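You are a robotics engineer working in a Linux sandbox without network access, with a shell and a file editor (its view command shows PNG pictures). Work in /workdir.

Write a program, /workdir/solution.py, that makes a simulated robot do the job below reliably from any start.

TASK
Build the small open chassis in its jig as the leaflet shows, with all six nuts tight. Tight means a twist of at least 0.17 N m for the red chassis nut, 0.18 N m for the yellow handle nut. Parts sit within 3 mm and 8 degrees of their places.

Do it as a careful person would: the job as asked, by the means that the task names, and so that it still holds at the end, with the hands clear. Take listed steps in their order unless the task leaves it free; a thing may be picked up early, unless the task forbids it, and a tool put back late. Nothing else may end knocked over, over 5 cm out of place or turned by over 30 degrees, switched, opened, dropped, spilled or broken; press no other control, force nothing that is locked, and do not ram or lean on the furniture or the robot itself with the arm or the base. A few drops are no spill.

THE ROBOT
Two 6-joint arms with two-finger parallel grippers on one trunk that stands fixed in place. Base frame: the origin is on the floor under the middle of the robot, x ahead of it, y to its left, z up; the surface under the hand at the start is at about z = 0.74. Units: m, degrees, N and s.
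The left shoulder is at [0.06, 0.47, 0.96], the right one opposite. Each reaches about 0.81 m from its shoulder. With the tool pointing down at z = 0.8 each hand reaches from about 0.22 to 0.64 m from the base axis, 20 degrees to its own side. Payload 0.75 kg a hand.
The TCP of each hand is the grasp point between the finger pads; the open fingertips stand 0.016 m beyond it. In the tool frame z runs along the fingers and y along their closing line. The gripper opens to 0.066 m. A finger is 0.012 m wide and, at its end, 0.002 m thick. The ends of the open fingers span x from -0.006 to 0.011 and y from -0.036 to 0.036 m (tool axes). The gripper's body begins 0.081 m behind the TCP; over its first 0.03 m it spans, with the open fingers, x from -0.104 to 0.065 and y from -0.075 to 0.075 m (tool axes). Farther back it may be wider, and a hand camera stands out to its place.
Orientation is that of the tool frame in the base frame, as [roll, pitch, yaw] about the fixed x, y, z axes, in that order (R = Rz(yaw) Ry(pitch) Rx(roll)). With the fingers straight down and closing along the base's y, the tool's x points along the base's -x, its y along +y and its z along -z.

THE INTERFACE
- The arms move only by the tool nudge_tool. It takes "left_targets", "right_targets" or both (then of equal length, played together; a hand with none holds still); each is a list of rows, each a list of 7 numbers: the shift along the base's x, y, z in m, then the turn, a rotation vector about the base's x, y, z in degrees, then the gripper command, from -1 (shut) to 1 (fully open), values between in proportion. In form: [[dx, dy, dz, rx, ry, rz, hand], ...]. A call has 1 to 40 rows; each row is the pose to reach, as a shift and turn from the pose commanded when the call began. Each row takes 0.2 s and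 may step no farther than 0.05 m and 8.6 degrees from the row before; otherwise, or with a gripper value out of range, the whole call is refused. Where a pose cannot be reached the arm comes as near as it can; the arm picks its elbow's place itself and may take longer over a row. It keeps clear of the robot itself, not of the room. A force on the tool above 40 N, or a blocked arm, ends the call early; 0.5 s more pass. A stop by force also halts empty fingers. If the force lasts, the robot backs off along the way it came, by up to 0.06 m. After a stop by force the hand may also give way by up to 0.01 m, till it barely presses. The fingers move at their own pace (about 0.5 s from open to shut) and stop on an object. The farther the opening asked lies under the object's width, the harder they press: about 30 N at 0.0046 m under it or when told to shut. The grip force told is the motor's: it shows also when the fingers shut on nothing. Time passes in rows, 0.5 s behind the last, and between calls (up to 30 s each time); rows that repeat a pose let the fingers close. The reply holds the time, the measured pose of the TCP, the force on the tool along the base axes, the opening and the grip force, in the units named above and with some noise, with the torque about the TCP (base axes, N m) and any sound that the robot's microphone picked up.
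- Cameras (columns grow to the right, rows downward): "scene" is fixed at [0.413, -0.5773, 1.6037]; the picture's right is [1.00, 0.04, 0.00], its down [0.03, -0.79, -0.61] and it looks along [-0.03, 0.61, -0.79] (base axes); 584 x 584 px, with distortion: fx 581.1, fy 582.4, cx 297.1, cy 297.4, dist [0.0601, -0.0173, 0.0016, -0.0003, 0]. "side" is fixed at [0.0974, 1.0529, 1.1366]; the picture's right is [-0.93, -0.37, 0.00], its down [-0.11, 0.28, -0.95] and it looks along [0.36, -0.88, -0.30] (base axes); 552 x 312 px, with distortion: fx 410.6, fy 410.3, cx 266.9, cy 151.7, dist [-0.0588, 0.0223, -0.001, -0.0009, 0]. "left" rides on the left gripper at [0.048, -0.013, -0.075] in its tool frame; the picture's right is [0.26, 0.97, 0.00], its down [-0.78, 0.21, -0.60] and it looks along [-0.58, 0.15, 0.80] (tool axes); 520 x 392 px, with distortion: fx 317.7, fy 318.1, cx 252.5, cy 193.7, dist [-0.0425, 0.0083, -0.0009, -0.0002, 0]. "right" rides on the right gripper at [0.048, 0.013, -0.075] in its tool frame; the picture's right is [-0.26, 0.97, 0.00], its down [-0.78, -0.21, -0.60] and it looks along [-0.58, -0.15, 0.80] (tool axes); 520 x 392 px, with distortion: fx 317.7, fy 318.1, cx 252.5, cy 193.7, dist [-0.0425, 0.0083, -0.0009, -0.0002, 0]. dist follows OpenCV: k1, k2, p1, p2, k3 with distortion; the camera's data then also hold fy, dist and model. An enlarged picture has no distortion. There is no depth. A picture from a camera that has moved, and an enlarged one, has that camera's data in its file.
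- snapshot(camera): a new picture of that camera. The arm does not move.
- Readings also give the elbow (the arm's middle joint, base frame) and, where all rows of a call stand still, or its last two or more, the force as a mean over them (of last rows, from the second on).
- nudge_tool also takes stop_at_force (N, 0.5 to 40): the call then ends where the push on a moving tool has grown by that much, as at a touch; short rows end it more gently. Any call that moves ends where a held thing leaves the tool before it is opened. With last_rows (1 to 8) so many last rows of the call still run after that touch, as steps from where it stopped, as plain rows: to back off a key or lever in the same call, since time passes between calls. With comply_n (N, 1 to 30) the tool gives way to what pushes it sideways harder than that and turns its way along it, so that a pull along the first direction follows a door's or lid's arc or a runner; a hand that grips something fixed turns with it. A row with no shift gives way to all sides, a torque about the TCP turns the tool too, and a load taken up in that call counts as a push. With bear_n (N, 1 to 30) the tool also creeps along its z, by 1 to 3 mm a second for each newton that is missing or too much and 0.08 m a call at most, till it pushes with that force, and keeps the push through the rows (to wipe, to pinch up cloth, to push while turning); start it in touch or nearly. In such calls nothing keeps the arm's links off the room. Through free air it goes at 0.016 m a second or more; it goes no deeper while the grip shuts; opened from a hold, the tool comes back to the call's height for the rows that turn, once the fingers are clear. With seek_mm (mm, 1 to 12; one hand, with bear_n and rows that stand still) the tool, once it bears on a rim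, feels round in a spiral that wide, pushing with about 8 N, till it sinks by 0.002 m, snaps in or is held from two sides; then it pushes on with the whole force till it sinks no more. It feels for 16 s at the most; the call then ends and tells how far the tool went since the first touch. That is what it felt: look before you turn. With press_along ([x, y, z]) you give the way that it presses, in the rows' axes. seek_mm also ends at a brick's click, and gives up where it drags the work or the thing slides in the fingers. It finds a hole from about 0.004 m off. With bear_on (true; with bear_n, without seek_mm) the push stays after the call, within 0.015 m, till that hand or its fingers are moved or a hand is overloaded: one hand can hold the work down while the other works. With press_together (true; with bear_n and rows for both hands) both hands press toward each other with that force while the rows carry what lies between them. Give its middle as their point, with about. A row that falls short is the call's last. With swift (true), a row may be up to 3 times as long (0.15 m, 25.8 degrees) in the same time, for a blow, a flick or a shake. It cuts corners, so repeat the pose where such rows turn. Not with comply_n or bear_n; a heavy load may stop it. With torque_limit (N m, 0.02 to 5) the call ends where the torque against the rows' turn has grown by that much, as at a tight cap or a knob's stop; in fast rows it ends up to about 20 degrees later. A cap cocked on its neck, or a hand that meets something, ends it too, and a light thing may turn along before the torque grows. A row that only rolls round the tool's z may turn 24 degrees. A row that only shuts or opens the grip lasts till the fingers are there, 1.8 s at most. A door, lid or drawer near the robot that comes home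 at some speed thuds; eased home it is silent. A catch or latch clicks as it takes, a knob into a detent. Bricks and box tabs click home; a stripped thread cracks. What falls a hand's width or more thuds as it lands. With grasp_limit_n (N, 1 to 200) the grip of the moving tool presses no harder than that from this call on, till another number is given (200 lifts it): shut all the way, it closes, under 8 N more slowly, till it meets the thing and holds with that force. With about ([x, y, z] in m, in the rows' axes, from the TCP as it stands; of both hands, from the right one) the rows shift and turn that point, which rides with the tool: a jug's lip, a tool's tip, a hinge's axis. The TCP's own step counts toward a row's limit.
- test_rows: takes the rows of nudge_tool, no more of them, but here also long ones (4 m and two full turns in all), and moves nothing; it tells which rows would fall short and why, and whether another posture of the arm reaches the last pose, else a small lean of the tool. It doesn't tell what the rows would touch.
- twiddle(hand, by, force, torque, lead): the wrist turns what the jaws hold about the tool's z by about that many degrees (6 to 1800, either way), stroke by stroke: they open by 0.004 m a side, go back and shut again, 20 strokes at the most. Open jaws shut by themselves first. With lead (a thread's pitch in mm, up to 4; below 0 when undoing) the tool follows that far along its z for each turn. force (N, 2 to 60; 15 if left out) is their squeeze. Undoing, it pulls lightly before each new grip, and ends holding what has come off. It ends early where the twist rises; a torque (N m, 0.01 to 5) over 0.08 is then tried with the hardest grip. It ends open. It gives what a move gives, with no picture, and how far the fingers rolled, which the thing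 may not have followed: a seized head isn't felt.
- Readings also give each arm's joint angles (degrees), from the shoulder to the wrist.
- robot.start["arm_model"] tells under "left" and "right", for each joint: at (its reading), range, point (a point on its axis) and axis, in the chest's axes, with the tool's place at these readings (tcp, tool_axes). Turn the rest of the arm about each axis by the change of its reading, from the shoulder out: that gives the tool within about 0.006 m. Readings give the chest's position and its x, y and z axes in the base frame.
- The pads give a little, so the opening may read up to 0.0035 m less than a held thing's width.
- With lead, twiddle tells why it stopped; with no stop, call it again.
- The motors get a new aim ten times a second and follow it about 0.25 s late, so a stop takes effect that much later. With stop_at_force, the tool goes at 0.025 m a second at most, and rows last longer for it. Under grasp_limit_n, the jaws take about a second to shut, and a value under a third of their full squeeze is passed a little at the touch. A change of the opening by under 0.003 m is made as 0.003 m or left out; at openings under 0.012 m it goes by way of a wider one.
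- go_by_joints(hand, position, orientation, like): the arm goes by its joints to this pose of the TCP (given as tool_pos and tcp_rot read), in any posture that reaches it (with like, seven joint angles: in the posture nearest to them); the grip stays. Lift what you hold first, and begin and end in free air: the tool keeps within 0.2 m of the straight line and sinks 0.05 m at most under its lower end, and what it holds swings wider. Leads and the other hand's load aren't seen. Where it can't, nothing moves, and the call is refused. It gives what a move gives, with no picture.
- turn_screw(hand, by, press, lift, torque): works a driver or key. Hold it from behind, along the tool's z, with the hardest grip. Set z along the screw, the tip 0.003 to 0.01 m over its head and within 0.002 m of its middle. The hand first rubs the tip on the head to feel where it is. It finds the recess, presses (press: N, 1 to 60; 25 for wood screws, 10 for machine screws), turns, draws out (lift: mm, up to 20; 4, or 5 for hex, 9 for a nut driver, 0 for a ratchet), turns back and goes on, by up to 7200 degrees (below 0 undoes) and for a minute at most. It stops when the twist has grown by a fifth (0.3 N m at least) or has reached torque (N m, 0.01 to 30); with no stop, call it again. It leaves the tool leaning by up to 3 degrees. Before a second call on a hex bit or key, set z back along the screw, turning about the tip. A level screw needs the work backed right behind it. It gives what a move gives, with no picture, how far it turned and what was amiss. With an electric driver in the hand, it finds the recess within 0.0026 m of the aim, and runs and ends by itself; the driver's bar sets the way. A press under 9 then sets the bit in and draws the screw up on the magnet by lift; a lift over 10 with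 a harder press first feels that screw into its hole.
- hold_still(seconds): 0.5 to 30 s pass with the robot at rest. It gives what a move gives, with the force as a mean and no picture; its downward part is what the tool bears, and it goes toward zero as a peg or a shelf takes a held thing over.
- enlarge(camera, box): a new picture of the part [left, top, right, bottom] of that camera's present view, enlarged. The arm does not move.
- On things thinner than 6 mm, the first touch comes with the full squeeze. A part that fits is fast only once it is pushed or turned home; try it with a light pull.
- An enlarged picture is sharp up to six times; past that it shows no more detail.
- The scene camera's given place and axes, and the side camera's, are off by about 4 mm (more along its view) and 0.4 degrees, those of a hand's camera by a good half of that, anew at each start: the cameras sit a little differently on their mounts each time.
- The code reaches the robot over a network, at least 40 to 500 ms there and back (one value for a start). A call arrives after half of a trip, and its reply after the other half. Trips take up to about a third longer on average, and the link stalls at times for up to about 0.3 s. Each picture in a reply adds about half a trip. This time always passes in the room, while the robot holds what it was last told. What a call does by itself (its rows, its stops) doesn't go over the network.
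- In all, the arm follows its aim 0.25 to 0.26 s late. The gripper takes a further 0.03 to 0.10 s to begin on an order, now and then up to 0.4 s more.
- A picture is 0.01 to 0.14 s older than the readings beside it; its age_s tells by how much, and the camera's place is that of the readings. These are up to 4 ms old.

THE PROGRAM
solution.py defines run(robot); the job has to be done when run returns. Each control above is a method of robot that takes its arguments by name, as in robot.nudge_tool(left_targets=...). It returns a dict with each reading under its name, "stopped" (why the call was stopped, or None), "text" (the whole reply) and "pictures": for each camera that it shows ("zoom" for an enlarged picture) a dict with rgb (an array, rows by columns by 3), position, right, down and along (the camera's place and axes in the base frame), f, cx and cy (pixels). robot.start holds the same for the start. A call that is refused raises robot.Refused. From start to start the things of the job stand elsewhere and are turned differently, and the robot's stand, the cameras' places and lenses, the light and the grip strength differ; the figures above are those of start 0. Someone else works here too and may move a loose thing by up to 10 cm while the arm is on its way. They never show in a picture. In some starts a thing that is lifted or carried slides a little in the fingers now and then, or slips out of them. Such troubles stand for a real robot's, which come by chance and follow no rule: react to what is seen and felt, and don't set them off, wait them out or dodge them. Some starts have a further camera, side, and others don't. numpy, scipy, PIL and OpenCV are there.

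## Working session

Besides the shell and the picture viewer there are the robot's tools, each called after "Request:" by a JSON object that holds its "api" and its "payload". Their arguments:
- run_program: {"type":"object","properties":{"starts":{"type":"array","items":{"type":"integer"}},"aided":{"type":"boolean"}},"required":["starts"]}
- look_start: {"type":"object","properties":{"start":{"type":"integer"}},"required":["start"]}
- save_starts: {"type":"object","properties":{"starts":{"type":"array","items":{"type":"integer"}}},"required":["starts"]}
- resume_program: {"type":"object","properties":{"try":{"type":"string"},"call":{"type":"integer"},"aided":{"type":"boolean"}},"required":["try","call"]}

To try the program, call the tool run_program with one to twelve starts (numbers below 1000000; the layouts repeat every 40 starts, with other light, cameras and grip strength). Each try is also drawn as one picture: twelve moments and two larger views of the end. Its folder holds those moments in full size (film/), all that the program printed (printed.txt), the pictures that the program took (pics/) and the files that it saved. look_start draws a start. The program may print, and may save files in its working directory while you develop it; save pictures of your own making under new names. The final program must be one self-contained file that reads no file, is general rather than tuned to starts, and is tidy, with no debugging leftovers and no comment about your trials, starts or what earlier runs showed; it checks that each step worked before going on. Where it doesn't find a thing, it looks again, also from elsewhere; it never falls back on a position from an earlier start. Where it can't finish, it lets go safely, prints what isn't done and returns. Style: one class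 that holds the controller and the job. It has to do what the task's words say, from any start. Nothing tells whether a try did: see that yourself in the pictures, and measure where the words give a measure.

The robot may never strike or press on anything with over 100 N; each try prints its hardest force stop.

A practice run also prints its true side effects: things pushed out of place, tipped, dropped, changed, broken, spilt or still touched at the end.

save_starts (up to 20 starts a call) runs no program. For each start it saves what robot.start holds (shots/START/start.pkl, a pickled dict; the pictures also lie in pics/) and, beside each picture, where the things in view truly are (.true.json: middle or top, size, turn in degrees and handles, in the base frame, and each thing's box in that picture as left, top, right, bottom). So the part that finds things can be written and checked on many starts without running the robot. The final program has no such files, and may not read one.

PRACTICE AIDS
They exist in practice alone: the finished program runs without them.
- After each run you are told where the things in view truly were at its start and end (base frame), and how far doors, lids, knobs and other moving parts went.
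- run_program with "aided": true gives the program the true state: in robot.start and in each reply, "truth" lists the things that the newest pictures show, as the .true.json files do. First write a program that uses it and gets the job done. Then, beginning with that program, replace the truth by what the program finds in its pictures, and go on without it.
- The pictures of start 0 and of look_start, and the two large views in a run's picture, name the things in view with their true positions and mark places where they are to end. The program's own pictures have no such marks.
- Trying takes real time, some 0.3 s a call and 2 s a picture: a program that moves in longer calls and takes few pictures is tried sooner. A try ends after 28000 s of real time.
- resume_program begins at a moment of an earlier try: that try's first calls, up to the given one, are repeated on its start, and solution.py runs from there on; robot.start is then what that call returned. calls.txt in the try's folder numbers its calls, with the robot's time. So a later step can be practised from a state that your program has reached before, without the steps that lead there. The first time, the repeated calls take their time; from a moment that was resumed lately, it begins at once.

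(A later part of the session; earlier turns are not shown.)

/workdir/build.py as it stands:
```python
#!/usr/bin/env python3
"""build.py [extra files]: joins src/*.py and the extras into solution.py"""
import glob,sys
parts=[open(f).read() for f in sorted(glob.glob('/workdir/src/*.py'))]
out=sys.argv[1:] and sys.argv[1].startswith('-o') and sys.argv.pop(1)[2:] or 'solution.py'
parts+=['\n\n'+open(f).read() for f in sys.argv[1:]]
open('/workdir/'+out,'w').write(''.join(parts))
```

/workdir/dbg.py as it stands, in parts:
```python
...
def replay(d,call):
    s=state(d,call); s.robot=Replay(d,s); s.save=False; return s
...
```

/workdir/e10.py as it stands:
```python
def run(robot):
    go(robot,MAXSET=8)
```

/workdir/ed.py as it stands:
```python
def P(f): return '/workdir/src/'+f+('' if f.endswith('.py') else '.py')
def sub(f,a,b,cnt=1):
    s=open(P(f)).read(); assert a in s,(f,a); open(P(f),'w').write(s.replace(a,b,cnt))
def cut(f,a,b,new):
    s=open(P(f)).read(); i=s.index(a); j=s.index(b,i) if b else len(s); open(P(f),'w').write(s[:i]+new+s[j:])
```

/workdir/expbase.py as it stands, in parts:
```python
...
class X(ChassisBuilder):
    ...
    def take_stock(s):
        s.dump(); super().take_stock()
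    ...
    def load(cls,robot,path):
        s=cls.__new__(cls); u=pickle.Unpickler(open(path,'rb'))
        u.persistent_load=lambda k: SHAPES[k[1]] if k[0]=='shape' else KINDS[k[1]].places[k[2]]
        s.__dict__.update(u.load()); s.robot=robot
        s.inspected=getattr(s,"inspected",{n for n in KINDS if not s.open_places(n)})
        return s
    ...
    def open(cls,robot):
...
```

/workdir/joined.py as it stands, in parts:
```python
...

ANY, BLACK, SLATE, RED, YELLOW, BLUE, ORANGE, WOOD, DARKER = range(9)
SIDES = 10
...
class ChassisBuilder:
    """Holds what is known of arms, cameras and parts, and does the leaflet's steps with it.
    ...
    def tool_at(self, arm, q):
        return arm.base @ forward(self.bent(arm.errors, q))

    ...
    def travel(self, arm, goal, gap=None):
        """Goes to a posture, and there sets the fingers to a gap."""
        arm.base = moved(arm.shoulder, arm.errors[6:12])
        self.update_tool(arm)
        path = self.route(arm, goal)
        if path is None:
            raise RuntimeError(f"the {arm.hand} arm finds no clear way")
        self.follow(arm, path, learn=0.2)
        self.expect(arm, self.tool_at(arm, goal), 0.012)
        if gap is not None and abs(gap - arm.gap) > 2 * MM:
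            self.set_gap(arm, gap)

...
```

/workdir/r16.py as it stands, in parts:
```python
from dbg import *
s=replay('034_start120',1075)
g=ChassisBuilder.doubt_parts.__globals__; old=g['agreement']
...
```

Request:
{"api": "run_program", "payload": {"starts": [160,161,162,165,166,167,170,172,174,177,178,179]}}

```text
start 160: the program ran to its end; ended at 93 s after 42 calls; force stops 0; side effects: none; picture: runs/035_start160/film.png
truly, at the start (base frame, m): chassis foot middle [0.298, 0.329, 0.773], turned -86.0 degrees; chassis foot middle [0.303, 0.027, 0.773], turned 134.0 degrees; chassis foot middle [0.352, 0.258, 0.773], turned -58.0 degrees; chassis foot middle [0.533, -0.024, 0.773], turned -162.0 degrees; long black rail middle [0.429, 0.328, 0.755], turned 1.0 degrees; black cross rail middle [0.496, 0.438, 0.791], turned 13.0 degrees; silver upright middle [0.319, 0.455, 0.77], turned -45.0 degrees; blue board carrier middle [0.495, -0.078, 0.748], turned 0.0 degrees; long black rail middle [0.462, 0.377, 0.755], turned 2.0 degrees; black cross rail middle [0.55, 0.542, 0.791], turned -21.0 degrees; silver upright middle [0.625, 0.405, 0.77], turned 64.0 degrees; blue board carrier middle [0.561, -0.189, 0.748], turned -16.0 degrees; orange carrying handle middle [0.379, -0.033, 0.758], turned 5.0 degrees; red chassis nut middle [0.315, -0.109, 0.747], turned -87.0 degrees; red chassis nut middle [0.641, -0.128, 0.747], turned 156.0 degrees; red chassis nut middle [0.386, -0.107, 0.747], turned 89.0 degrees
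truly, at the end (base frame, m): chassis foot middle [0.298, 0.329, 0.773], turned -86.0 degrees; chassis foot middle [0.303, 0.027, 0.773], turned 134.0 degrees; chassis foot middle [0.352, 0.258, 0.773], turned -58.0 degrees; chassis foot middle [0.533, -0.024, 0.773], turned -162.0 degrees; long black rail middle [0.429, 0.328, 0.755], turned 1.0 degrees; black cross rail middle [0.496, 0.438, 0.791], turned 13.0 degrees; silver upright middle [0.319, 0.455, 0.77], turned -45.0 degrees; blue board carrier middle [0.495, -0.078, 0.748], turned 0.0 degrees; long black rail middle [0.462, 0.377, 0.755], turned 2.0 degrees; black cross rail middle [0.55, 0.542, 0.791], turned -21.0 degrees; silver upright middle [0.625, 0.405, 0.77], turned 64.0 degrees; blue board carrier middle [0.561, -0.189, 0.748], turned -16.0 degrees; orange carrying handle middle [0.379, -0.033, 0.758], turned 5.0 degrees; red chassis nut middle [0.315, -0.109, 0.747], turned -87.0 degrees; red chassis nut middle [0.641, -0.128, 0.747], turned 156.0 degrees; red chassis nut middle [0.386, -0.107, 0.747], turned 89.0 degrees
elf.missing(name) + 2)]
                                    ~~~~~~^^^^^^^^^^^^^^^^^^^^^^^^^^^^^^^^^^^^^^^^^^^^^^^^^^^^^^^^^^^^^^^
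  File "solution.py", line 747, in search
    scores[tiles == tile, k] = template_scores(view, maps.blunt, maps.paints, body, spots[tiles == tile] - middle)
                               ~~~~~~~~~~~~~~~^^^^^^^^^^^^^^^^^^^^^^^^^^^^^^^^^^^^^^^^^^^^^^^^^^^^^^^^^^^^^^^^^^^^
  File "solution.py", line 708, in template_scores
    paint = paints.take(index + (samples.paint * height * width + inward))
IndexError: index 2734299 is out of bounds for axis 0 with size 2728448

end 42 91.7 0 0

start 161: the program ran to its end; ended at 112 s after 43 calls; force stops 0; side effects: none; picture: runs/035_start161/film.png
truly, at the start (base frame, m): chassis foot middle [0.307, 0.385, 0.773], turned -105.0 degrees; chassis foot middle [0.318, -0.036, 0.773], turned 148.0 degrees; chassis foot middle [0.315, 0.193, 0.773], turned 136.0 degrees; chassis foot middle [0.372, 0.023, 0.773], turned -156.0 degrees; long black rail middle [0.434, 0.33, 0.755], turned -171.0 degrees; black cross rail middle [0.49, 0.461, 0.791], turned -2.0 degrees; silver upright middle [0.565, 0.591, 0.77], turned 69.0 degrees; blue board carrier middle [0.491, -0.119, 0.748], turned -2.0 degrees; long black rail middle [0.457, 0.393, 0.755], turned -174.0 degrees; black cross rail middle [0.598, 0.526, 0.791], turned 8.0 degrees; silver upright middle [0.384, 0.469, 0.77], turned -13.0 degrees; blue board carrier middle [0.366, -0.147, 0.748], turned 97.0 degrees; orange carrying handle middle [0.461, -0.031, 0.758], turned 6.0 degrees; red chassis nut middle [0.478, -0.257, 0.747], turned 15.0 degrees; red chassis nut middle [0.302, -0.222, 0.747], turned -143.0 degrees; red chassis nut middle [0.318, -0.153, 0.747], turned 100.0 degrees
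truly, at the end (base frame, m): chassis foot middle [0.307, 0.385, 0.773], turned -105.0 degrees; chassis foot middle [0.318, -0.036, 0.773], turned 148.0 degrees; chassis foot middle [0.315, 0.193, 0.773], turned 136.0 degrees; chassis foot middle [0.372, 0.023, 0.773], turned -156.0 degrees; long black rail middle [0.434, 0.33, 0.755], turned -171.0 degrees; black cross rail middle [0.49, 0.461, 0.791], turned -2.0 degrees; silver upright middle [0.565, 0.591, 0.77], turned 69.0 degrees; blue board carrier middle [0.491, -0.119, 0.748], turned -2.0 degrees; long black rail middle [0.457, 0.393, 0.755], turned -174.0 degrees; black cross rail middle [0.598, 0.526, 0.791], turned 8.0 degrees; silver upright middle [0.384, 0.469, 0.77], turned -13.0 degrees; blue board carrier middle [0.366, -0.147, 0.748], turned 97.0 degrees; orange carrying handle middle [0.461, -0.031, 0.758], turned 6.0 degrees; red chassis nut middle [0.478, -0.257, 0.747], turned 15.0 degrees; red chassis nut middle [0.302, -0.222, 0.747], turned -143.0 degrees; red chassis nut middle [0.318, -0.153, 0.747], turned 100.0 degrees
elf.missing(name) + 2)]
                                    ~~~~~~^^^^^^^^^^^^^^^^^^^^^^^^^^^^^^^^^^^^^^^^^^^^^^^^^^^^^^^^^^^^^^^
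  File "solution.py", line 747, in search
    scores[tiles == tile, k] = template_scores(view, maps.blunt, maps.paints, body, spots[tiles == tile] - middle)
                               ~~~~~~~~~~~~~~~^^^^^^^^^^^^^^^^^^^^^^^^^^^^^^^^^^^^^^^^^^^^^^^^^^^^^^^^^^^^^^^^^^^^
  File "solution.py", line 708, in template_scores
    paint = paints.take(index + (samples.paint * height * width + inward))
IndexError: index 2735465 is out of bounds for axis 0 with size 2728448

end 43 109.0 0 0

start 162: the program ran to its end; ended at 169 s after 60 calls; force stops 0; side effects: none; picture: runs/035_start162/film.png
truly, at the start (base frame, m): chassis foot middle [0.298, 0.116, 0.773], turned 171.0 degrees; chassis foot middle [0.306, 0.06, 0.773], turned -136.0 degrees; chassis foot middle [0.326, -0.166, 0.773], turned -121.0 degrees; chassis foot middle [0.417, -0.292, 0.773], turned 110.0 degrees; long black rail middle [0.435, 0.182, 0.755], turned 1.0 degrees; black cross rail middle [0.496, 0.301, 0.791], turned -4.0 degrees; silver upright middle [0.697, 0.244, 0.77], turned -151.0 degrees; blue board carrier middle [0.503, -0.221, 0.748], turned -7.0 degrees; long black rail middle [0.501, 0.237, 0.755], turned -8.0 degrees; black cross rail middle [0.523, 0.372, 0.791], turned -15.0 degrees; silver upright middle [0.408, 0.139, 0.77], turned -28.0 degrees; blue board carrier middle [0.537, -0.299, 0.748], turned 0.0 degrees; orange carrying handle middle [0.471, -0.154, 0.758], turned 1.0 degrees; red chassis nut middle [0.354, -0.284, 0.747], turned 84.0 degrees; red chassis nut middle [0.402, -0.401, 0.747], turned -35.0 degrees; red chassis nut middle [0.53, -0.341, 0.747], turned -8.0 degrees
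truly, at the end (base frame, m): chassis foot middle [0.298, 0.116, 0.773], turned 171.0 degrees; chassis foot middle [0.306, 0.06, 0.773], turned -136.0 degrees; chassis foot middle [0.326, -0.166, 0.773], turned -121.0 degrees; chassis foot middle [0.417, -0.292, 0.773], turned 110.0 degrees; long black rail middle [0.435, 0.182, 0.755], turned 1.0 degrees; black cross rail middle [0.496, 0.301, 0.791], turned -4.0 degrees; silver upright middle [0.697, 0.244, 0.77], turned -151.0 degrees; blue board carrier middle [0.503, -0.221, 0.748], turned -7.0 degrees; long black rail middle [0.501, 0.237, 0.755], turned -8.0 degrees; black cross rail middle [0.523, 0.372, 0.791], turned -15.0 degrees; silver upright middle [0.408, 0.139, 0.77], turned -28.0 degrees; blue board carrier middle [0.537, -0.299, 0.748], turned 0.0 degrees; orange carrying handle middle [0.471, -0.154, 0.758], turned 1.0 degrees; red chassis nut middle [0.354, -0.284, 0.747], turned 84.0 degrees; red chassis nut middle [0.402, -0.401, 0.747], turned -35.0 degrees; red chassis nut middle [0.53, -0.341, 0.747], turned -8.0 degrees
23 67s the left hand is held up on its way
elf.missing(name) + 2)]
                                    ~~~~~~^^^^^^^^^^^^^^^^^^^^^^^^^^^^^^^^^^^^^^^^^^^^^^^^^^^^^^^^^^^^^^^
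  File "solution.py", line 747, in search
    scores[tiles == tile, k] = template_scores(view, maps.blunt, maps.paints, body, spots[tiles == tile] - middle)
                               ~~~~~~~~~~~~~~~^^^^^^^^^^^^^^^^^^^^^^^^^^^^^^^^^^^^^^^^^^^^^^^^^^^^^^^^^^^^^^^^^^^^
  File "solution.py", line 708, in template_scores
    paint = paints.take(index + (samples.paint * height * width + inward))
IndexError: index 2732405 is out of bounds for axis 0 with size 2728448

end 60 166.2 0 0

start 165: the program ran to its end; ended at 117 s after 44 calls; force stops 0; side effects: none; picture: runs/035_start165/film.png
truly, at the start (base frame, m): chassis foot middle [0.339, 0.255, 0.773], turned -128.0 degrees; chassis foot middle [0.303, 0.367, 0.773], turned 149.0 degrees; chassis foot middle [0.388, -0.235, 0.773], turned -70.0 degrees; chassis foot middle [0.363, 0.152, 0.773], turned 52.0 degrees; long black rail middle [0.463, 0.323, 0.755], turned 0.0 degrees; black cross rail middle [0.45, 0.453, 0.791], turned -5.0 degrees; silver upright middle [0.293, 0.449, 0.77], turned -67.0 degrees; blue board carrier middle [0.482, -0.106, 0.748], turned -5.0 degrees; long black rail middle [0.504, 0.392, 0.755], turned 1.0 degrees; black cross rail middle [0.47, 0.501, 0.791], turned -1.0 degrees; silver upright middle [0.485, 0.583, 0.77], turned 55.0 degrees; blue board carrier middle [0.666, -0.202, 0.748], turned 87.0 degrees; orange carrying handle middle [0.402, -0.037, 0.758], turned -17.0 degrees; red chassis nut middle [0.368, -0.131, 0.747], turned -22.0 degrees; red chassis nut middle [0.31, -0.158, 0.747], turned -123.0 degrees; red chassis nut middle [0.502, -0.254, 0.747], turned -176.0 degrees
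truly, at the end (base frame, m): chassis foot middle [0.339, 0.255, 0.773], turned -128.0 degrees; chassis foot middle [0.303, 0.367, 0.773], turned 149.0 degrees; chassis foot middle [0.388, -0.235, 0.773], turned -70.0 degrees; chassis foot middle [0.363, 0.152, 0.773], turned 52.0 degrees; long black rail middle [0.463, 0.323, 0.755], turned 0.0 degrees; black cross rail middle [0.45, 0.453, 0.791], turned -5.0 degrees; silver upright middle [0.293, 0.449, 0.77], turned -67.0 degrees; blue board carrier middle [0.482, -0.106, 0.748], turned -5.0 degrees; long black rail middle [0.504, 0.392, 0.755], turned 1.0 degrees; black cross rail middle [0.47, 0.501, 0.791], turned -1.0 degrees; silver upright middle [0.485, 0.583, 0.77], turned 55.0 degrees; blue board carrier middle [0.666, -0.202, 0.748], turned 87.0 degrees; orange carrying handle middle [0.402, -0.037, 0.758], turned -17.0 degrees; red chassis nut middle [0.368, -0.131, 0.747], turned -22.0 degrees; red chassis nut middle [0.31, -0.158, 0.747], turned -123.0 degrees; red chassis nut middle [0.502, -0.254, 0.747], turned -176.0 degrees
elf.missing(name) + 2)]
                                    ~~~~~~^^^^^^^^^^^^^^^^^^^^^^^^^^^^^^^^^^^^^^^^^^^^^^^^^^^^^^^^^^^^^^^
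  File "solution.py", line 747, in search
    scores[tiles == tile, k] = template_scores(view, maps.blunt, maps.paints, body, spots[tiles == tile] - middle)
                               ~~~~~~~~~~~~~~~^^^^^^^^^^^^^^^^^^^^^^^^^^^^^^^^^^^^^^^^^^^^^^^^^^^^^^^^^^^^^^^^^^^^
  File "solution.py", line 708, in template_scores
    paint = paints.take(index + (samples.paint * height * width + inward))
IndexError: index 2731959 is out of bounds for axis 0 with size 2728448

end 44 115.6 0 0

start 166: the program ran to its end; ended at 109 s after 41 calls; force stops 0; side effects: none; picture: runs/035_start166/film.png
truly, at the start (base frame, m): chassis foot middle [0.295, 0.07, 0.773], turned -55.0 degrees; chassis foot middle [0.34, 0.143, 0.773], turned -160.0 degrees; chassis foot middle [0.49, -0.149, 0.773], turned -115.0 degrees; chassis foot middle [0.539, -0.144, 0.773], turned -165.0 degrees; long black rail middle [0.462, 0.287, 0.755], turned -1.0 degrees; black cross rail middle [0.438, 0.398, 0.791], turned -2.0 degrees; silver upright middle [0.286, 0.21, 0.77], turned -16.0 degrees; blue board carrier middle [0.462, -0.072, 0.748], turned -8.0 degrees; long black rail middle [0.402, 0.332, 0.755], turned 5.0 degrees; black cross rail middle [0.393, 0.49, 0.791], turned -13.0 degrees; silver upright middle [0.308, 0.389, 0.77], turned -177.0 degrees; blue board carrier middle [0.444, -0.256, 0.748], turned -178.0 degrees; orange carrying handle middle [0.34, 0.003, 0.758], turned 89.0 degrees; red chassis nut middle [0.438, -0.156, 0.747], turned -124.0 degrees; red chassis nut middle [0.33, -0.207, 0.747], turned 163.0 degrees; red chassis nut middle [0.642, -0.228, 0.747], turned 95.0 degrees
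truly, at the end (base frame, m): chassis foot middle [0.295, 0.07, 0.773], turned -55.0 degrees; chassis foot middle [0.34, 0.143, 0.773], turned -160.0 degrees; chassis foot middle [0.49, -0.149, 0.773], turned -115.0 degrees; chassis foot middle [0.539, -0.144, 0.773], turned -165.0 degrees; long black rail middle [0.462, 0.287, 0.755], turned -1.0 degrees; black cross rail middle [0.438, 0.398, 0.791], turned -2.0 degrees; silver upright middle [0.286, 0.21, 0.77], turned -16.0 degrees; blue board carrier middle [0.462, -0.072, 0.748], turned -8.0 degrees; long black rail middle [0.402, 0.332, 0.755], turned 5.0 degrees; black cross rail middle [0.393, 0.49, 0.791], turned -13.0 degrees; silver upright middle [0.308, 0.389, 0.77], turned -177.0 degrees; blue board carrier middle [0.444, -0.256, 0.748], turned -178.0 degrees; orange carrying handle middle [0.34, 0.003, 0.758], turned 89.0 degrees; red chassis nut middle [0.438, -0.156, 0.747], turned -124.0 degrees; red chassis nut middle [0.33, -0.207, 0.747], turned 163.0 degrees; red chassis nut middle [0.642, -0.228, 0.747], turned 95.0 degrees
elf.missing(name) + 2)]
                                    ~~~~~~^^^^^^^^^^^^^^^^^^^^^^^^^^^^^^^^^^^^^^^^^^^^^^^^^^^^^^^^^^^^^^^
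  File "solution.py", line 747, in search
    scores[tiles == tile, k] = template_scores(view, maps.blunt, maps.paints, body, spots[tiles == tile] - middle)
                               ~~~~~~~~~~~~~~~^^^^^^^^^^^^^^^^^^^^^^^^^^^^^^^^^^^^^^^^^^^^^^^^^^^^^^^^^^^^^^^^^^^^
  File "solution.py", line 708, in template_scores
    paint = paints.take(index + (samples.paint * height * width + inward))
IndexError: index 2735464 is out of bounds for axis 0 with size 2728448

end 41 107.5 0 0

start 167: the program ran to its end; ended at 117 s after 40 calls; force stops 0; side effects: none; picture: runs/035_start167/film.png
truly, at the start (base frame, m): chassis foot middle [0.479, 0.255, 0.773], turned 34.0 degrees; chassis foot middle [0.311, 0.329, 0.773], turned -6.0 degrees; chassis foot middle [0.531, -0.331, 0.773], turned -115.0 degrees; chassis foot middle [0.316, -0.042, 0.773], turned 11.0 degrees; long black rail middle [0.374, 0.107, 0.755], turned 18.0 degrees; black cross rail middle [0.633, 0.24, 0.791], turned 7.0 degrees; silver upright middle [0.416, 0.303, 0.77], turned 53.0 degrees; blue board carrier middle [0.443, -0.27, 0.748], turned -8.0 degrees; long black rail middle [0.437, 0.176, 0.755], turned -1.0 degrees; black cross rail middle [0.62, 0.319, 0.791], turned -30.0 degrees; silver upright middle [0.345, 0.24, 0.77], turned 25.0 degrees; blue board carrier middle [0.504, -0.451, 0.748], turned -101.0 degrees; orange carrying handle middle [0.46, -0.222, 0.758], turned 0.0 degrees; red chassis nut middle [0.308, -0.122, 0.747], turned 15.0 degrees; red chassis nut middle [0.323, -0.304, 0.747], turned 49.0 degrees; red chassis nut middle [0.645, -0.343, 0.747], turned 92.0 degrees
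truly, at the end (base frame, m): chassis foot middle [0.479, 0.255, 0.773], turned 34.0 degrees; chassis foot middle [0.311, 0.329, 0.773], turned -6.0 degrees; chassis foot middle [0.531, -0.331, 0.773], turned -115.0 degrees; chassis foot middle [0.316, -0.042, 0.773], turned 11.0 degrees; long black rail middle [0.374, 0.107, 0.755], turned 18.0 degrees; black cross rail middle [0.633, 0.24, 0.791], turned 7.0 degrees; silver upright middle [0.416, 0.303, 0.77], turned 53.0 degrees; blue board carrier middle [0.443, -0.27, 0.748], turned -8.0 degrees; long black rail middle [0.437, 0.176, 0.755], turned -1.0 degrees; black cross rail middle [0.62, 0.319, 0.791], turned -30.0 degrees; silver upright middle [0.345, 0.24, 0.77], turned 25.0 degrees; blue board carrier middle [0.504, -0.451, 0.748], turned -101.0 degrees; orange carrying handle middle [0.46, -0.222, 0.758], turned 0.0 degrees; red chassis nut middle [0.308, -0.122, 0.747], turned 15.0 degrees; red chassis nut middle [0.323, -0.304, 0.747], turned 49.0 degrees; red chassis nut middle [0.645, -0.343, 0.747], turned 92.0 degrees
elf.missing(name) + 2)]
                                    ~~~~~~^^^^^^^^^^^^^^^^^^^^^^^^^^^^^^^^^^^^^^^^^^^^^^^^^^^^^^^^^^^^^^^
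  File "solution.py", line 747, in search
    scores[tiles == tile, k] = template_scores(view, maps.blunt, maps.paints, body, spots[tiles == tile] - middle)
                               ~~~~~~~~~~~~~~~^^^^^^^^^^^^^^^^^^^^^^^^^^^^^^^^^^^^^^^^^^^^^^^^^^^^^^^^^^^^^^^^^^^^
  File "solution.py", line 708, in template_scores
    paint = paints.take(index + (samples.paint * height * width + inward))
IndexError: index 3047191 is out of bounds for axis 0 with size 2728448

end 40 113.6 0 0

start 170: the program ran to its end; ended at 122 s after 44 calls; force stops 0; side effects: none; picture: runs/035_start170/film.png
truly, at the start (base frame, m): chassis foot middle [0.328, 0.405, 0.773], turned -133.0 degrees; chassis foot middle [0.261, 0.15, 0.773], turned 6.0 degrees; chassis foot middle [0.253, -0.162, 0.773], turned -170.0 degrees; chassis foot middle [0.311, -0.158, 0.773], turned -24.0 degrees; long black rail middle [0.386, 0.286, 0.755], turned -3.0 degrees; black cross rail middle [0.512, 0.391, 0.791], turned 0.0 degrees; silver upright middle [0.23, 0.391, 0.77], turned 61.0 degrees; blue board carrier middle [0.434, -0.13, 0.748], turned -5.0 degrees; long black rail middle [0.408, 0.342, 0.755], turned 3.0 degrees; black cross rail middle [0.465, 0.452, 0.791], turned 2.0 degrees; silver upright middle [0.352, 0.571, 0.77], turned 77.0 degrees; blue board carrier middle [0.461, -0.189, 0.748], turned 11.0 degrees; orange carrying handle middle [0.333, -0.028, 0.758], turned 169.0 degrees; red chassis nut middle [0.45, -0.303, 0.747], turned 113.0 degrees; red chassis nut middle [0.399, -0.276, 0.747], turned 20.0 degrees; red chassis nut middle [0.634, -0.161, 0.747], turned 40.0 degrees
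truly, at the end (base frame, m): chassis foot middle [0.328, 0.405, 0.773], turned -133.0 degrees; chassis foot middle [0.261, 0.15, 0.773], turned 6.0 degrees; chassis foot middle [0.253, -0.162, 0.773], turned -170.0 degrees; chassis foot middle [0.311, -0.158, 0.773], turned -24.0 degrees; long black rail middle [0.386, 0.286, 0.755], turned -3.0 degrees; black cross rail middle [0.512, 0.391, 0.791], turned 0.0 degrees; silver upright middle [0.23, 0.391, 0.77], turned 61.0 degrees; blue board carrier middle [0.434, -0.13, 0.748], turned -5.0 degrees; long black rail middle [0.408, 0.342, 0.755], turned 3.0 degrees; black cross rail middle [0.465, 0.452, 0.791], turned 2.0 degrees; silver upright middle [0.352, 0.571, 0.77], turned 77.0 degrees; blue board carrier middle [0.461, -0.189, 0.748], turned 11.0 degrees; orange carrying handle middle [0.333, -0.028, 0.758], turned 169.0 degrees; red chassis nut middle [0.45, -0.303, 0.747], turned 113.0 degrees; red chassis nut middle [0.399, -0.276, 0.747], turned 20.0 degrees; red chassis nut middle [0.634, -0.161, 0.747], turned 40.0 degrees
elf.missing(name) + 2)]
                                    ~~~~~~^^^^^^^^^^^^^^^^^^^^^^^^^^^^^^^^^^^^^^^^^^^^^^^^^^^^^^^^^^^^^^^
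  File "solution.py", line 747, in search
    scores[tiles == tile, k] = template_scores(view, maps.blunt, maps.paints, body, spots[tiles == tile] - middle)
                               ~~~~~~~~~~~~~~~^^^^^^^^^^^^^^^^^^^^^^^^^^^^^^^^^^^^^^^^^^^^^^^^^^^^^^^^^^^^^^^^^^^^
  File "solution.py", line 708, in template_scores
    paint = paints.take(index + (samples.paint * height * width + inward))
IndexError: index 2734299 is out of bounds for axis 0 with size 2728448

end 44 121.3 0 0

start 172: the program ran to its end; ended at 106 s after 42 calls; force stops 0; side effects: none; picture: runs/035_start172/film.png
truly, at the start (base frame, m): chassis foot middle [0.347, 0.054, 0.773], turned 24.0 degrees; chassis foot middle [0.494, -0.126, 0.773], turned 40.0 degrees; chassis foot middle [0.344, -0.201, 0.773], turned -118.0 degrees; chassis foot middle [0.346, -0.063, 0.773], turned 67.0 degrees; long black rail middle [0.512, 0.262, 0.755], turned -5.0 degrees; black cross rail middle [0.477, 0.395, 0.791], turned -10.0 degrees; silver upright middle [0.361, 0.525, 0.77], turned -91.0 degrees; blue board carrier middle [0.687, -0.205, 0.748], turned 81.0 degrees; long black rail middle [0.473, 0.326, 0.755], turned -8.0 degrees; black cross rail middle [0.517, 0.472, 0.791], turned -11.0 degrees; silver upright middle [0.641, 0.36, 0.77], turned 40.0 degrees; blue board carrier middle [0.509, -0.24, 0.748], turned -93.0 degrees; orange carrying handle middle [0.509, -0.076, 0.758], turned -3.0 degrees; red chassis nut middle [0.414, -0.241, 0.747], turned 92.0 degrees; red chassis nut middle [0.491, -0.391, 0.747], turned 153.0 degrees; red chassis nut middle [0.45, -0.183, 0.747], turned 137.0 degrees
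truly, at the end (base frame, m): chassis foot middle [0.347, 0.054, 0.773], turned 24.0 degrees; chassis foot middle [0.494, -0.126, 0.773], turned 40.0 degrees; chassis foot middle [0.344, -0.201, 0.773], turned -118.0 degrees; chassis foot middle [0.346, -0.063, 0.773], turned 67.0 degrees; long black rail middle [0.512, 0.262, 0.755], turned -5.0 degrees; black cross rail middle [0.477, 0.395, 0.791], turned -10.0 degrees; silver upright middle [0.361, 0.525, 0.77], turned -91.0 degrees; blue board carrier middle [0.687, -0.205, 0.748], turned 81.0 degrees; long black rail middle [0.473, 0.326, 0.755], turned -8.0 degrees; black cross rail middle [0.517, 0.472, 0.791], turned -11.0 degrees; silver upright middle [0.641, 0.36, 0.77], turned 40.0 degrees; blue board carrier middle [0.509, -0.24, 0.748], turned -93.0 degrees; orange carrying handle middle [0.509, -0.076, 0.758], turned -3.0 degrees; red chassis nut middle [0.414, -0.241, 0.747], turned 92.0 degrees; red chassis nut middle [0.491, -0.391, 0.747], turned 153.0 degrees; red chassis nut middle [0.45, -0.183, 0.747], turned 137.0 degrees
elf.missing(name) + 2)]
                                    ~~~~~~^^^^^^^^^^^^^^^^^^^^^^^^^^^^^^^^^^^^^^^^^^^^^^^^^^^^^^^^^^^^^^^
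  File "solution.py", line 747, in search
    scores[tiles == tile, k] = template_scores(view, maps.blunt, maps.paints, body, spots[tiles == tile] - middle)
                               ~~~~~~~~~~~~~~~^^^^^^^^^^^^^^^^^^^^^^^^^^^^^^^^^^^^^^^^^^^^^^^^^^^^^^^^^^^^^^^^^^^^
  File "solution.py", line 708, in template_scores
    paint = paints.take(index + (samples.paint * height * width + inward))
IndexError: index 2735464 is out of bounds for axis 0 with size 2728448

end 42 103.7 0 0

start 174: the program ran to its end; ended at 121 s after 44 calls; force stops 0; side effects: none; picture: runs/035_start174/film.png
truly, at the start (base frame, m): chassis foot middle [0.287, -0.023, 0.773], turned 130.0 degrees; chassis foot middle [0.32, -0.084, 0.773], turned -96.0 degrees; chassis foot middle [0.302, 0.031, 0.773], turned -87.0 degrees; chassis foot middle [0.319, -0.164, 0.773], turned 107.0 degrees; long black rail middle [0.553, 0.502, 0.755], turned 168.0 degrees; black cross rail middle [0.527, 0.33, 0.791], turned 5.0 degrees; silver upright middle [0.278, 0.205, 0.77], turned -38.0 degrees; blue board carrier middle [0.643, -0.276, 0.748], turned -11.0 degrees; long black rail middle [0.4, 0.266, 0.755], turned 7.0 degrees; black cross rail middle [0.338, 0.421, 0.791], turned -33.0 degrees; silver upright middle [0.26, 0.064, 0.77], turned 21.0 degrees; blue board carrier middle [0.438, -0.352, 0.748], turned -168.0 degrees; orange carrying handle middle [0.41, -0.122, 0.758], turned 0.0 degrees; red chassis nut middle [0.425, -0.281, 0.747], turned 176.0 degrees; red chassis nut middle [0.245, -0.291, 0.747], turned -139.0 degrees; red chassis nut middle [0.515, -0.219, 0.747], turned -85.0 degrees
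truly, at the end (base frame, m): chassis foot middle [0.287, -0.023, 0.773], turned 130.0 degrees; chassis foot middle [0.32, -0.084, 0.773], turned -96.0 degrees; chassis foot middle [0.302, 0.031, 0.773], turned -87.0 degrees; chassis foot middle [0.319, -0.164, 0.773], turned 107.0 degrees; long black rail middle [0.553, 0.502, 0.755], turned 168.0 degrees; black cross rail middle [0.527, 0.33, 0.791], turned 5.0 degrees; silver upright middle [0.278, 0.205, 0.77], turned -38.0 degrees; blue board carrier middle [0.643, -0.276, 0.748], turned -11.0 degrees; long black rail middle [0.4, 0.266, 0.755], turned 7.0 degrees; black cross rail middle [0.338, 0.421, 0.791], turned -33.0 degrees; silver upright middle [0.26, 0.064, 0.77], turned 21.0 degrees; blue board carrier middle [0.438, -0.352, 0.748], turned -168.0 degrees; orange carrying handle middle [0.41, -0.122, 0.758], turned 0.0 degrees; red chassis nut middle [0.425, -0.281, 0.747], turned 176.0 degrees; red chassis nut middle [0.245, -0.291, 0.747], turned -139.0 degrees; red chassis nut middle [0.515, -0.219, 0.747], turned -85.0 degrees
elf.missing(name) + 2)]
                                    ~~~~~~^^^^^^^^^^^^^^^^^^^^^^^^^^^^^^^^^^^^^^^^^^^^^^^^^^^^^^^^^^^^^^^
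  File "solution.py", line 747, in search
    scores[tiles == tile, k] = template_scores(view, maps.blunt, maps.paints, body, spots[tiles == tile] - middle)
                               ~~~~~~~~~~~~~~~^^^^^^^^^^^^^^^^^^^^^^^^^^^^^^^^^^^^^^^^^^^^^^^^^^^^^^^^^^^^^^^^^^^^
  File "solution.py", line 708, in template_scores
    paint = paints.take(index + (samples.paint * height * width + inward))
IndexError: index 2735466 is out of bounds for axis 0 with size 2728448

end 44 119.3 0 0

start 177: the program ran to its end; ended at 116 s after 47 calls; force stops 0; side effects: none; picture: runs/035_start177/film.png
truly, at the start (base frame, m): chassis foot middle [0.404, 0.142, 0.773], turned -51.0 degrees; chassis foot middle [0.344, 0.141, 0.773], turned 159.0 degrees; chassis foot middle [0.402, 0.026, 0.773], turned 146.0 degrees; chassis foot middle [0.619, -0.05, 0.773], turned 177.0 degrees; long black rail middle [0.509, 0.337, 0.755], turned -2.0 degrees; black cross rail middle [0.651, 0.452, 0.791], turned -5.0 degrees; silver upright middle [0.436, 0.458, 0.77], turned 142.0 degrees; blue board carrier middle [0.524, -0.102, 0.748], turned 2.0 degrees; long black rail middle [0.552, 0.393, 0.755], turned -3.0 degrees; black cross rail middle [0.63, 0.538, 0.791], turned 4.0 degrees; silver upright middle [0.36, 0.236, 0.77], turned -48.0 degrees; blue board carrier middle [0.485, -0.301, 0.748], turned 135.0 degrees; orange carrying handle middle [0.443, -0.042, 0.758], turned -177.0 degrees; red chassis nut middle [0.378, -0.28, 0.747], turned 99.0 degrees; red chassis nut middle [0.455, -0.183, 0.747], turned -82.0 degrees; red chassis nut middle [0.644, -0.149, 0.747], turned -144.0 degrees
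truly, at the end (base frame, m): chassis foot middle [0.404, 0.142, 0.773], turned -51.0 degrees; chassis foot middle [0.344, 0.141, 0.773], turned 159.0 degrees; chassis foot middle [0.402, 0.026, 0.773], turned 146.0 degrees; chassis foot middle [0.619, -0.05, 0.773], turned 177.0 degrees; long black rail middle [0.509, 0.337, 0.755], turned -2.0 degrees; black cross rail middle [0.651, 0.452, 0.791], turned -5.0 degrees; silver upright middle [0.436, 0.458, 0.77], turned 142.0 degrees; blue board carrier middle [0.524, -0.102, 0.748], turned 2.0 degrees; long black rail middle [0.552, 0.393, 0.755], turned -3.0 degrees; black cross rail middle [0.63, 0.538, 0.791], turned 4.0 degrees; silver upright middle [0.36, 0.236, 0.77], turned -48.0 degrees; blue board carrier middle [0.485, -0.301, 0.748], turned 135.0 degrees; orange carrying handle middle [0.443, -0.042, 0.758], turned -177.0 degrees; red chassis nut middle [0.378, -0.28, 0.747], turned 99.0 degrees; red chassis nut middle [0.455, -0.183, 0.747], turned -82.0 degrees; red chassis nut middle [0.644, -0.149, 0.747], turned -144.0 degrees
elf.missing(name) + 2)]
                                    ~~~~~~^^^^^^^^^^^^^^^^^^^^^^^^^^^^^^^^^^^^^^^^^^^^^^^^^^^^^^^^^^^^^^^
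  File "solution.py", line 747, in search
    scores[tiles == tile, k] = template_scores(view, maps.blunt, maps.paints, body, spots[tiles == tile] - middle)
                               ~~~~~~~~~~~~~~~^^^^^^^^^^^^^^^^^^^^^^^^^^^^^^^^^^^^^^^^^^^^^^^^^^^^^^^^^^^^^^^^^^^^
  File "solution.py", line 708, in template_scores
    paint = paints.take(index + (samples.paint * height * width + inward))
IndexError: index 2734882 is out of bounds for axis 0 with size 2728448

end 47 115.2 0 0

start 178: the program ran to its end; ended at 118 s after 43 calls; force stops 0; side effects: none; picture: runs/035_start178/film.png
truly, at the start (base frame, m): chassis foot middle [0.252, 0.027, 0.773], turned 82.0 degrees; chassis foot middle [0.299, -0.054, 0.773], turned -164.0 degrees; chassis foot middle [0.336, -0.274, 0.773], turned -37.0 degrees; chassis foot middle [0.255, -0.12, 0.773], turned -77.0 degrees; long black rail middle [0.316, 0.226, 0.755], turned 24.0 degrees; black cross rail middle [0.415, 0.326, 0.791], turned 3.0 degrees; silver upright middle [0.462, 0.261, 0.77], turned 70.0 degrees; blue board carrier middle [0.381, -0.195, 0.748], turned -7.0 degrees; long black rail middle [0.399, 0.483, 0.755], turned 161.0 degrees; black cross rail middle [0.557, 0.391, 0.791], turned 13.0 degrees; silver upright middle [0.41, 0.373, 0.77], turned 124.0 degrees; blue board carrier middle [0.562, -0.378, 0.748], turned 102.0 degrees; orange carrying handle middle [0.401, -0.13, 0.758], turned 1.0 degrees; red chassis nut middle [0.317, -0.428, 0.747], turned 61.0 degrees; red chassis nut middle [0.659, -0.19, 0.747], turned -1.0 degrees; red chassis nut middle [0.395, -0.248, 0.747], turned 96.0 degrees
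truly, at the end (base frame, m): chassis foot middle [0.252, 0.027, 0.773], turned 82.0 degrees; chassis foot middle [0.299, -0.054, 0.773], turned -164.0 degrees; chassis foot middle [0.336, -0.274, 0.773], turned -37.0 degrees; chassis foot middle [0.255, -0.12, 0.773], turned -77.0 degrees; long black rail middle [0.316, 0.226, 0.755], turned 24.0 degrees; black cross rail middle [0.415, 0.326, 0.791], turned 3.0 degrees; silver upright middle [0.462, 0.261, 0.77], turned 70.0 degrees; blue board carrier middle [0.381, -0.195, 0.748], turned -7.0 degrees; long black rail middle [0.399, 0.483, 0.755], turned 161.0 degrees; black cross rail middle [0.557, 0.391, 0.791], turned 13.0 degrees; silver upright middle [0.41, 0.373, 0.77], turned 124.0 degrees; blue board carrier middle [0.562, -0.378, 0.748], turned 102.0 degrees; orange carrying handle middle [0.401, -0.13, 0.758], turned 1.0 degrees; red chassis nut middle [0.317, -0.428, 0.747], turned 61.0 degrees; red chassis nut middle [0.659, -0.19, 0.747], turned -1.0 degrees; red chassis nut middle [0.395, -0.248, 0.747], turned 96.0 degrees
elf.missing(name) + 2)]
                                    ~~~~~~^^^^^^^^^^^^^^^^^^^^^^^^^^^^^^^^^^^^^^^^^^^^^^^^^^^^^^^^^^^^^^^
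  File "solution.py", line 747, in search
    scores[tiles == tile, k] = template_scores(view, maps.blunt, maps.paints, body, spots[tiles == tile] - middle)
                               ~~~~~~~~~~~~~~~^^^^^^^^^^^^^^^^^^^^^^^^^^^^^^^^^^^^^^^^^^^^^^^^^^^^^^^^^^^^^^^^^^^^
  File "solution.py", line 708, in template_scores
    paint = paints.take(index + (samples.paint * height * width + inward))
IndexError: index 2735465 is out of bounds for axis 0 with size 2728448

end 43 114.7 0 0

start 179: the program ran to its end; ended at 117 s after 42 calls; force stops 0; side effects: none; picture: runs/035_start179/film.png
truly, at the start (base frame, m): chassis foot middle [0.398, 0.115, 0.773], turned -169.0 degrees; chassis foot middle [0.396, -0.02, 0.773], turned 19.0 degrees; chassis foot middle [0.338, 0.183, 0.773], turned -166.0 degrees; chassis foot middle [0.406, 0.046, 0.773], turned -72.0 degrees; long black rail middle [0.448, 0.251, 0.755], turned -8.0 degrees; black cross rail middle [0.607, 0.321, 0.791], turned -9.0 degrees; silver upright middle [0.567, 0.533, 0.77], turned -64.0 degrees; blue board carrier middle [0.732, -0.294, 0.748], turned -88.0 degrees; long black rail middle [0.432, 0.44, 0.755], turned 179.0 degrees; black cross rail middle [0.602, 0.372, 0.791], turned 2.0 degrees; silver upright middle [0.711, 0.38, 0.77], turned -50.0 degrees; blue board carrier middle [0.496, -0.381, 0.748], turned 118.0 degrees; orange carrying handle middle [0.477, -0.122, 0.758], turned 8.0 degrees; red chassis nut middle [0.377, -0.355, 0.747], turned -148.0 degrees; red chassis nut middle [0.524, -0.211, 0.747], turned -130.0 degrees; red chassis nut middle [0.526, -0.277, 0.747], turned 178.0 degrees
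truly, at the end (base frame, m): chassis foot middle [0.398, 0.115, 0.773], turned -169.0 degrees; chassis foot middle [0.396, -0.02, 0.773], turned 19.0 degrees; chassis foot middle [0.338, 0.183, 0.773], turned -166.0 degrees; chassis foot middle [0.406, 0.046, 0.773], turned -72.0 degrees; long black rail middle [0.448, 0.251, 0.755], turned -8.0 degrees; black cross rail middle [0.607, 0.321, 0.791], turned -9.0 degrees; silver upright middle [0.567, 0.533, 0.77], turned -64.0 degrees; blue board carrier middle [0.732, -0.294, 0.748], turned -88.0 degrees; long black rail middle [0.432, 0.44, 0.755], turned 179.0 degrees; black cross rail middle [0.602, 0.372, 0.791], turned 2.0 degrees; silver upright middle [0.711, 0.38, 0.77], turned -50.0 degrees; blue board carrier middle [0.496, -0.381, 0.748], turned 118.0 degrees; orange carrying handle middle [0.477, -0.122, 0.758], turned 8.0 degrees; red chassis nut middle [0.377, -0.355, 0.747], turned -148.0 degrees; red chassis nut middle [0.524, -0.211, 0.747], turned -130.0 degrees; red chassis nut middle [0.526, -0.277, 0.747], turned 178.0 degrees
elf.missing(name) + 2)]
                                    ~~~~~~^^^^^^^^^^^^^^^^^^^^^^^^^^^^^^^^^^^^^^^^^^^^^^^^^^^^^^^^^^^^^^^
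  File "solution.py", line 747, in search
    scores[tiles == tile, k] = template_scores(view, maps.blunt, maps.paints, body, spots[tiles == tile] - middle)
                               ~~~~~~~~~~~~~~~^^^^^^^^^^^^^^^^^^^^^^^^^^^^^^^^^^^^^^^^^^^^^^^^^^^^^^^^^^^^^^^^^^^^
  File "solution.py", line 708, in template_scores
    paint = paints.take(index + (samples.paint * height * width + inward))
IndexError: index 2734880 is out of bounds for axis 0 with size 2728448

end 42 114.8 0 0
```

```bash
cd /workdir; cat src/d_vision2.py | head -78; cat runs/035_start162/log.txt | cut -c1-170 | head -24
```

```text
# ---------------------------------------------------------------- searching for parts

def search_maps(view, scale):
    """Sharp and blunt maps of the view's edges in eight directions, maps of its paints, and hints where to search."""
    def widened(image, size):
        size = 2 * max(1, int(round(size * scale))) + 1
        return cv2.dilate(image.astype(np.float32), cv2.getStructuringElement(cv2.MORPH_ELLIPSE, (size, size)))
    slopes = cv2.Sobel(view.smooth, -1, 1, 0), cv2.Sobel(view.smooth, -1, 0, 1)
    edges = np.array([edge_strength(view.smooth, slopes, k * np.pi / 8) for k in range(8)])
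    paints = np.array([paint_match(paint, view.smooth) for paint in range(8)], np.float32)
    hints = [widened(paint, 3 * MM) > 0.5 for paint in paints]
    busy = cv2.GaussianBlur(edges.max(0), (0, 0), 8 * MM * scale)
    hints[ANY] = busy > 0.07 + np.percentile(busy, 15)
    return Record(sharp=np.array([cv2.GaussianBlur(e, (0, 0), 0.4 * MM * scale) for e in edges]), paints=paints, hints=hints,
                  blunt=np.array([cv2.GaussianBlur(widened(e, MM), (0, 0), 0.7 * MM * scale) for e in edges]))


def boundless(view):
    """The same view as if its picture had no border."""
    return Record(eye=view.eye, f=view.f, centre=view.centre + 5000, rgb=np.broadcast_to(0, (10000, 10000)))


def template_scores(view, edges, paints, body, shifts):
    """How well the body's edges and paints fit maps of the view, for each shift of it."""
    scale = view.f * MM / norm(view.eye.pose[:3, 3] - body.pose[:3, 3])
    samples = visible_samples(boundless(view), body, world_solids([body]), scale * len(body.shape.point) / 200)
    height, width = view.rgb.shape[:2]
    local = apply(inverse(view.eye.pose) @ body.pose, samples.local).T.astype(np.float32)
    x, y, z = local[:, None] + (shifts @ view.eye.pose[:3, :3]).T.astype(np.float32)[..., None]
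    u, v = (a / z * np.float32(view.f) + np.float32(centre + 0.5) for a, centre in zip((x, y), view.centre))
    inside = (u > 8) & (u < width - 8) & (v > 8) & (v < height - 8)
    index = np.where(inside, v.astype(np.int32) * width + u.astype(np.int32), 8 * width + 8)
    sector = np.round(np.arctan2(samples.normal[:, 1], samples.normal[:, 0]) / np.pi * 8).astype(int) % 8
    inward = np.round(-samples.normal * min(2.5 * scale, 7)).astype(int) @ [1, width]
    paint = paints.take(index + (samples.paint * height * width + inward))
    fits = edges.take(index + sector * height * width) * (0.1 + 0.9 * paint) * inside
    return fits @ samples.weight / (samples.weight.sum() + 2)


def level_grid(xs, ys):
    x, y = np.meshgrid(xs, ys)
    return np.c_[x.ravel(), y.ravel(), np.zeros(x.size)]


def yaw_step(part):
    """The turn about its core that moves a part's far end by a millimetre."""
    return MM / norm((apply(part.pose, part.shape.cloud) - core_of(part))[:, :2]).max()


def snap(view, maps, part, span, swing):
    """Shifts a part by up to span and turns it till its end has moved by up to swing, to where it fits the view best."""
    steps, centre, options = np.arange(-span, span + MM / 2, MM), pose(core_of(part)), []
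    shifts = level_grid(steps, steps)
    for yaw in np.arange(-swing, swing + MM / 2, 1.5 * MM) / MM * yaw_step(part):
        turned = centre @ pose(rotation=rot_z(yaw)) @ inverse(centre) @ part.pose
        scores = template_scores(view, maps.sharp, maps.paints, new_body(part.kind, turned), shifts)
        options.append((scores.max(), pose(shifts[scores.argmax()]) @ turned))
    part.pose = max(options, key=lambda option: option[0])[1]


def search(view, maps, name, rest, spots, solids, count):
    """The likeliest poses of a part that lies in a resting pose with its core over one of the spots."""
    cores = spots + apply(rest.pose, KINDS[name].core)
    pixels = project(view, cores)[0]
    keep = np.nonzero(in_picture(view, pixels, 4))[0]
    keep = keep[maps.hints[KINDS[name].paint][tuple(pixels[keep, ::-1].astype(int).T)]]
    spots = spots[keep[~hidden(cores[keep], view.eye.pose[:3, 3], solids)]]
    yaws = np.arange(0, 2 * np.pi / rest.turns, 3.5 * yaw_step(new_body(name, rest.pose)))
    scores, tiles = np.zeros((len(spots), len(yaws))), np.floor(spots[:, :2] / 0.11) @ [1, 100]
    for tile in np.unique(tiles):
        middle = spots[tiles == tile].mean(0)
        for k, yaw in enumerate(yaws):
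            body = new_body(name, pose(middle, rot_z(yaw)) @ rest.pose)
            scores[tiles == tile, k] = template_scores(view, maps.blunt, maps.paints, body, spots[tiles == tile] - middle)
    found, best = [], scores.max(1)
    while len(found) < count and best.max(initial=0) > 0.33:
        k = best.argmax()
        found.append(new_body(name, pose(spots[k], rot_z(yaws[scores[k].argmax()])) @ rest.pose))
   5    14s TEXT ["left joints allow a turn about the tool's z of: [180.0, -170.0]"]
   7    24s TEXT ["right joints allow a turn about the tool's z of: [170.0, -170.0]"]
  15    43s   travel left [-50.8 29.7 74.6 0.5 65.8 -2.7] [0.2 -0.1 -0.1 -0.1 0.2 -0.1] 0.3s
  17    48s   travel left [-25.7 36.8 60.0 -20.1 81.0 85.3] [-0.0 0.1 -0.1 0.1 0.0 -0.2] 0.2s
  19    57s   travel left [-69.7 30.3 71.2 18.7 69.6 -66.7] [0.0 -0.1 0.2 0.1 0.0 0.1] 0.4s
  21    62s   travel left [-54.6 47.6 28.3 -0.0 104.0 -26.4] [-0.1 0.7 -1.5 0.2 0.9 -0.1] 0.2s
  23    67s SETBACK RuntimeError('the left hand is held up on its way') < prepare:2151 calibrate_arm:1323 travel:2308 travel:1722 expect:1208
  38   104s   travel left [-46.9 34.8 51.3 -2.2 92.2 25.0] [-0.1 -0.2 -0.1 -0.1 0.0 -0.0] 0.3s
  41   117s   travel left [90.0 -35.0 125.0 0.0 80.0 0.0] [0.5 -0.1 -0.1 -0.0 -0.1 0.4] 0.4s
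  43   127s   travel right [50.3 29.9 75.0 -0.5 65.1 2.7] [0.2 0.2 -0.4 -0.1 -0.1 0.3] 0.3s
  45   133s   travel right [70.7 55.8 25.3 -20.0 96.0 80.3] [-0.1 0.3 -0.8 0.0 0.4 -0.6] 0.1s
  47   143s   travel right [25.7 36.0 62.0 20.1 79.8 -85.3] [-0.0 -0.1 0.4 0.0 -0.2 -0.2] 0.3s
  49   149s   travel right [52.3 51.9 31.7 0.0 96.4 24.5] [0.1 -0.1 0.1 -0.2 0.0 -0.2] 0.2s
  51   154s   travel right [68.9 30.0 72.4 -18.7 68.7 66.6] [-0.0 0.3 -0.4 0.2 0.5 -0.4] 0.2s
  54   166s   travel right [-60.0 -35.0 125.0 0.0 80.0 0.0] [0.2 -0.2 0.0 -0.1 0.0 -0.1] 0.3s
Traceback (most recent call last):
  File "solution.py", line 2388, in go
    try: s.build()
         ~~~~~~~^^
  File "solution.py", line 2208, in build
    self.prepare()
    ~~~~~~~~~~~~^^
  File "solution.py", line 2153, in prepare
    self.survey()
```

```bash
cd /workdir; python3 - <<'E'
import pickle,numpy as np
f=open('/workdir/runs/035_start162/replies.pkl','rb')
try:
    while True:
        k,r=pickle.load(f)
        if 20<k<27: print(k,r['time_s'],r['left_joint angles'],r['left_tool_pos'],r['left_force'],[l for l in r['text'].split('\n') if not l.startswith(('left','right','time_s','chest'))])
except EOFError: pass
E
grep -h " travel " runs/03[245]_*/log.txt | python3 -c "
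import sys,re,numpy as np
R=[]
for l in sys.stdin:
    a,b=re.findall(r'\[(.*?)\]',l); R.append([*map(float,a.split()),*map(float,b.split())])
R=np.array(R)
for lo,hi in ((15,25),(25,30),(30,35),(35,45),(45,60),(60,200)):
    m=(R[:,2]>=lo)&(R[:,2]<hi); print(lo,hi,m.sum(),np.round(np.abs(R[m,6:]).max(0),1),np.round(R[m,6:].std(0),2))
"
```

```text
21 62.5 [54.7, 48.4, 0.0, 26.9, -0.2, 104.9, 26.5] [0.3807, 0.0186, 0.9912] [-11.9, 15.9, -5.2] []
23 67.2 [45.0, 49.5, 0.0, 38.1, 0.2, 93.7, -43.4] [0.457, 0.0722, 0.9219] [10.6, -11.9, 0.4] []
24 68.2 [45.0, 49.5, 0.0, 38.0, 0.2, 93.9, -43.4] [0.4571, 0.0724, 0.9232] [-7.0, 7.8, -4.5] []
26 70.6 [45.0, 49.5, 0.0, 37.9, 0.2, 93.9, -43.4] [0.4572, 0.0723, 0.9233] [-8.2, 8.0, -5.0] []
15 25 2 [0.  0.6 1.1 0.2 0.6 0. ] [0.  0.5 0.9 0.1 0.6 0. ]
25 30 29 [0.2 0.7 1.5 0.3 0.9 0.6] [0.09 0.38 0.77 0.11 0.47 0.22]
30 35 16 [0.1 1.  1.5 0.5 0.8 0.4] [0.07 0.47 0.72 0.17 0.39 0.17]
35 45 79 [0.3 1.  2.1 0.5 1.4 0.6] [0.09 0.31 0.59 0.19 0.36 0.21]
45 60 452 [0.4 0.7 1.7 1.1 1.3 1.1] [0.1  0.26 0.46 0.18 0.32 0.22]
60 200 1736 [0.9 0.9 1.  1.5 0.9 1.4] [0.16 0.19 0.26 0.19 0.23 0.27]
```

```bash
cd /workdir; python3 - <<'E'
from ed import *
sub('b_shapes','ANY, BLACK, SLATE, RED, YELLOW, BLUE, ORANGE, WOOD, DARKER = range(9)','ANY, BLACK, SLATE, RED, YELLOW, BLUE, ORANGE, WOOD, DARKER = PAINTS = range(9)')
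sub('d_vision2','for paint in range(8)]','for paint in PAINTS]')
sub('f4_handling','self.tool_at(arm, goal), 0.012)','self.tool_at(arm, goal), 0.02)')
E
python3 build.py devtools.py expbase.py e10.py; cat > smoke.py <<'E'
from dbg import *
s=replay('034_start120',377); s.arms['left'].mount_match=s.arms['right'].mount_match=0.8
ChassisBuilder.take_stock(s)
E
time OMP_NUM_THREADS=1 python3 smoke.py | cut -c1-150; rm -rf runs/035_*
```

```text
 381   733s   travel left [1.7 24.3 64.3 15.2 102.0 57.5] [-0.0 0.1 -0.2 -0.0 0.1 0.0] 0.2s
 384   733s SURVEY [532.3 550.0 888.3] missing {} 53s
 384   733s     carrier[79.3 -339.6 0.0 0.0] carrier[13.2 -228.8 0.0 0.0] upright[146.3 254.3 -0.0 0.0] handle[-102.7 -183.4 0.0 0.0] yellow[13.0 -449
real	0m54.450s
user	0m54.198s
sys	0m0.193s
```

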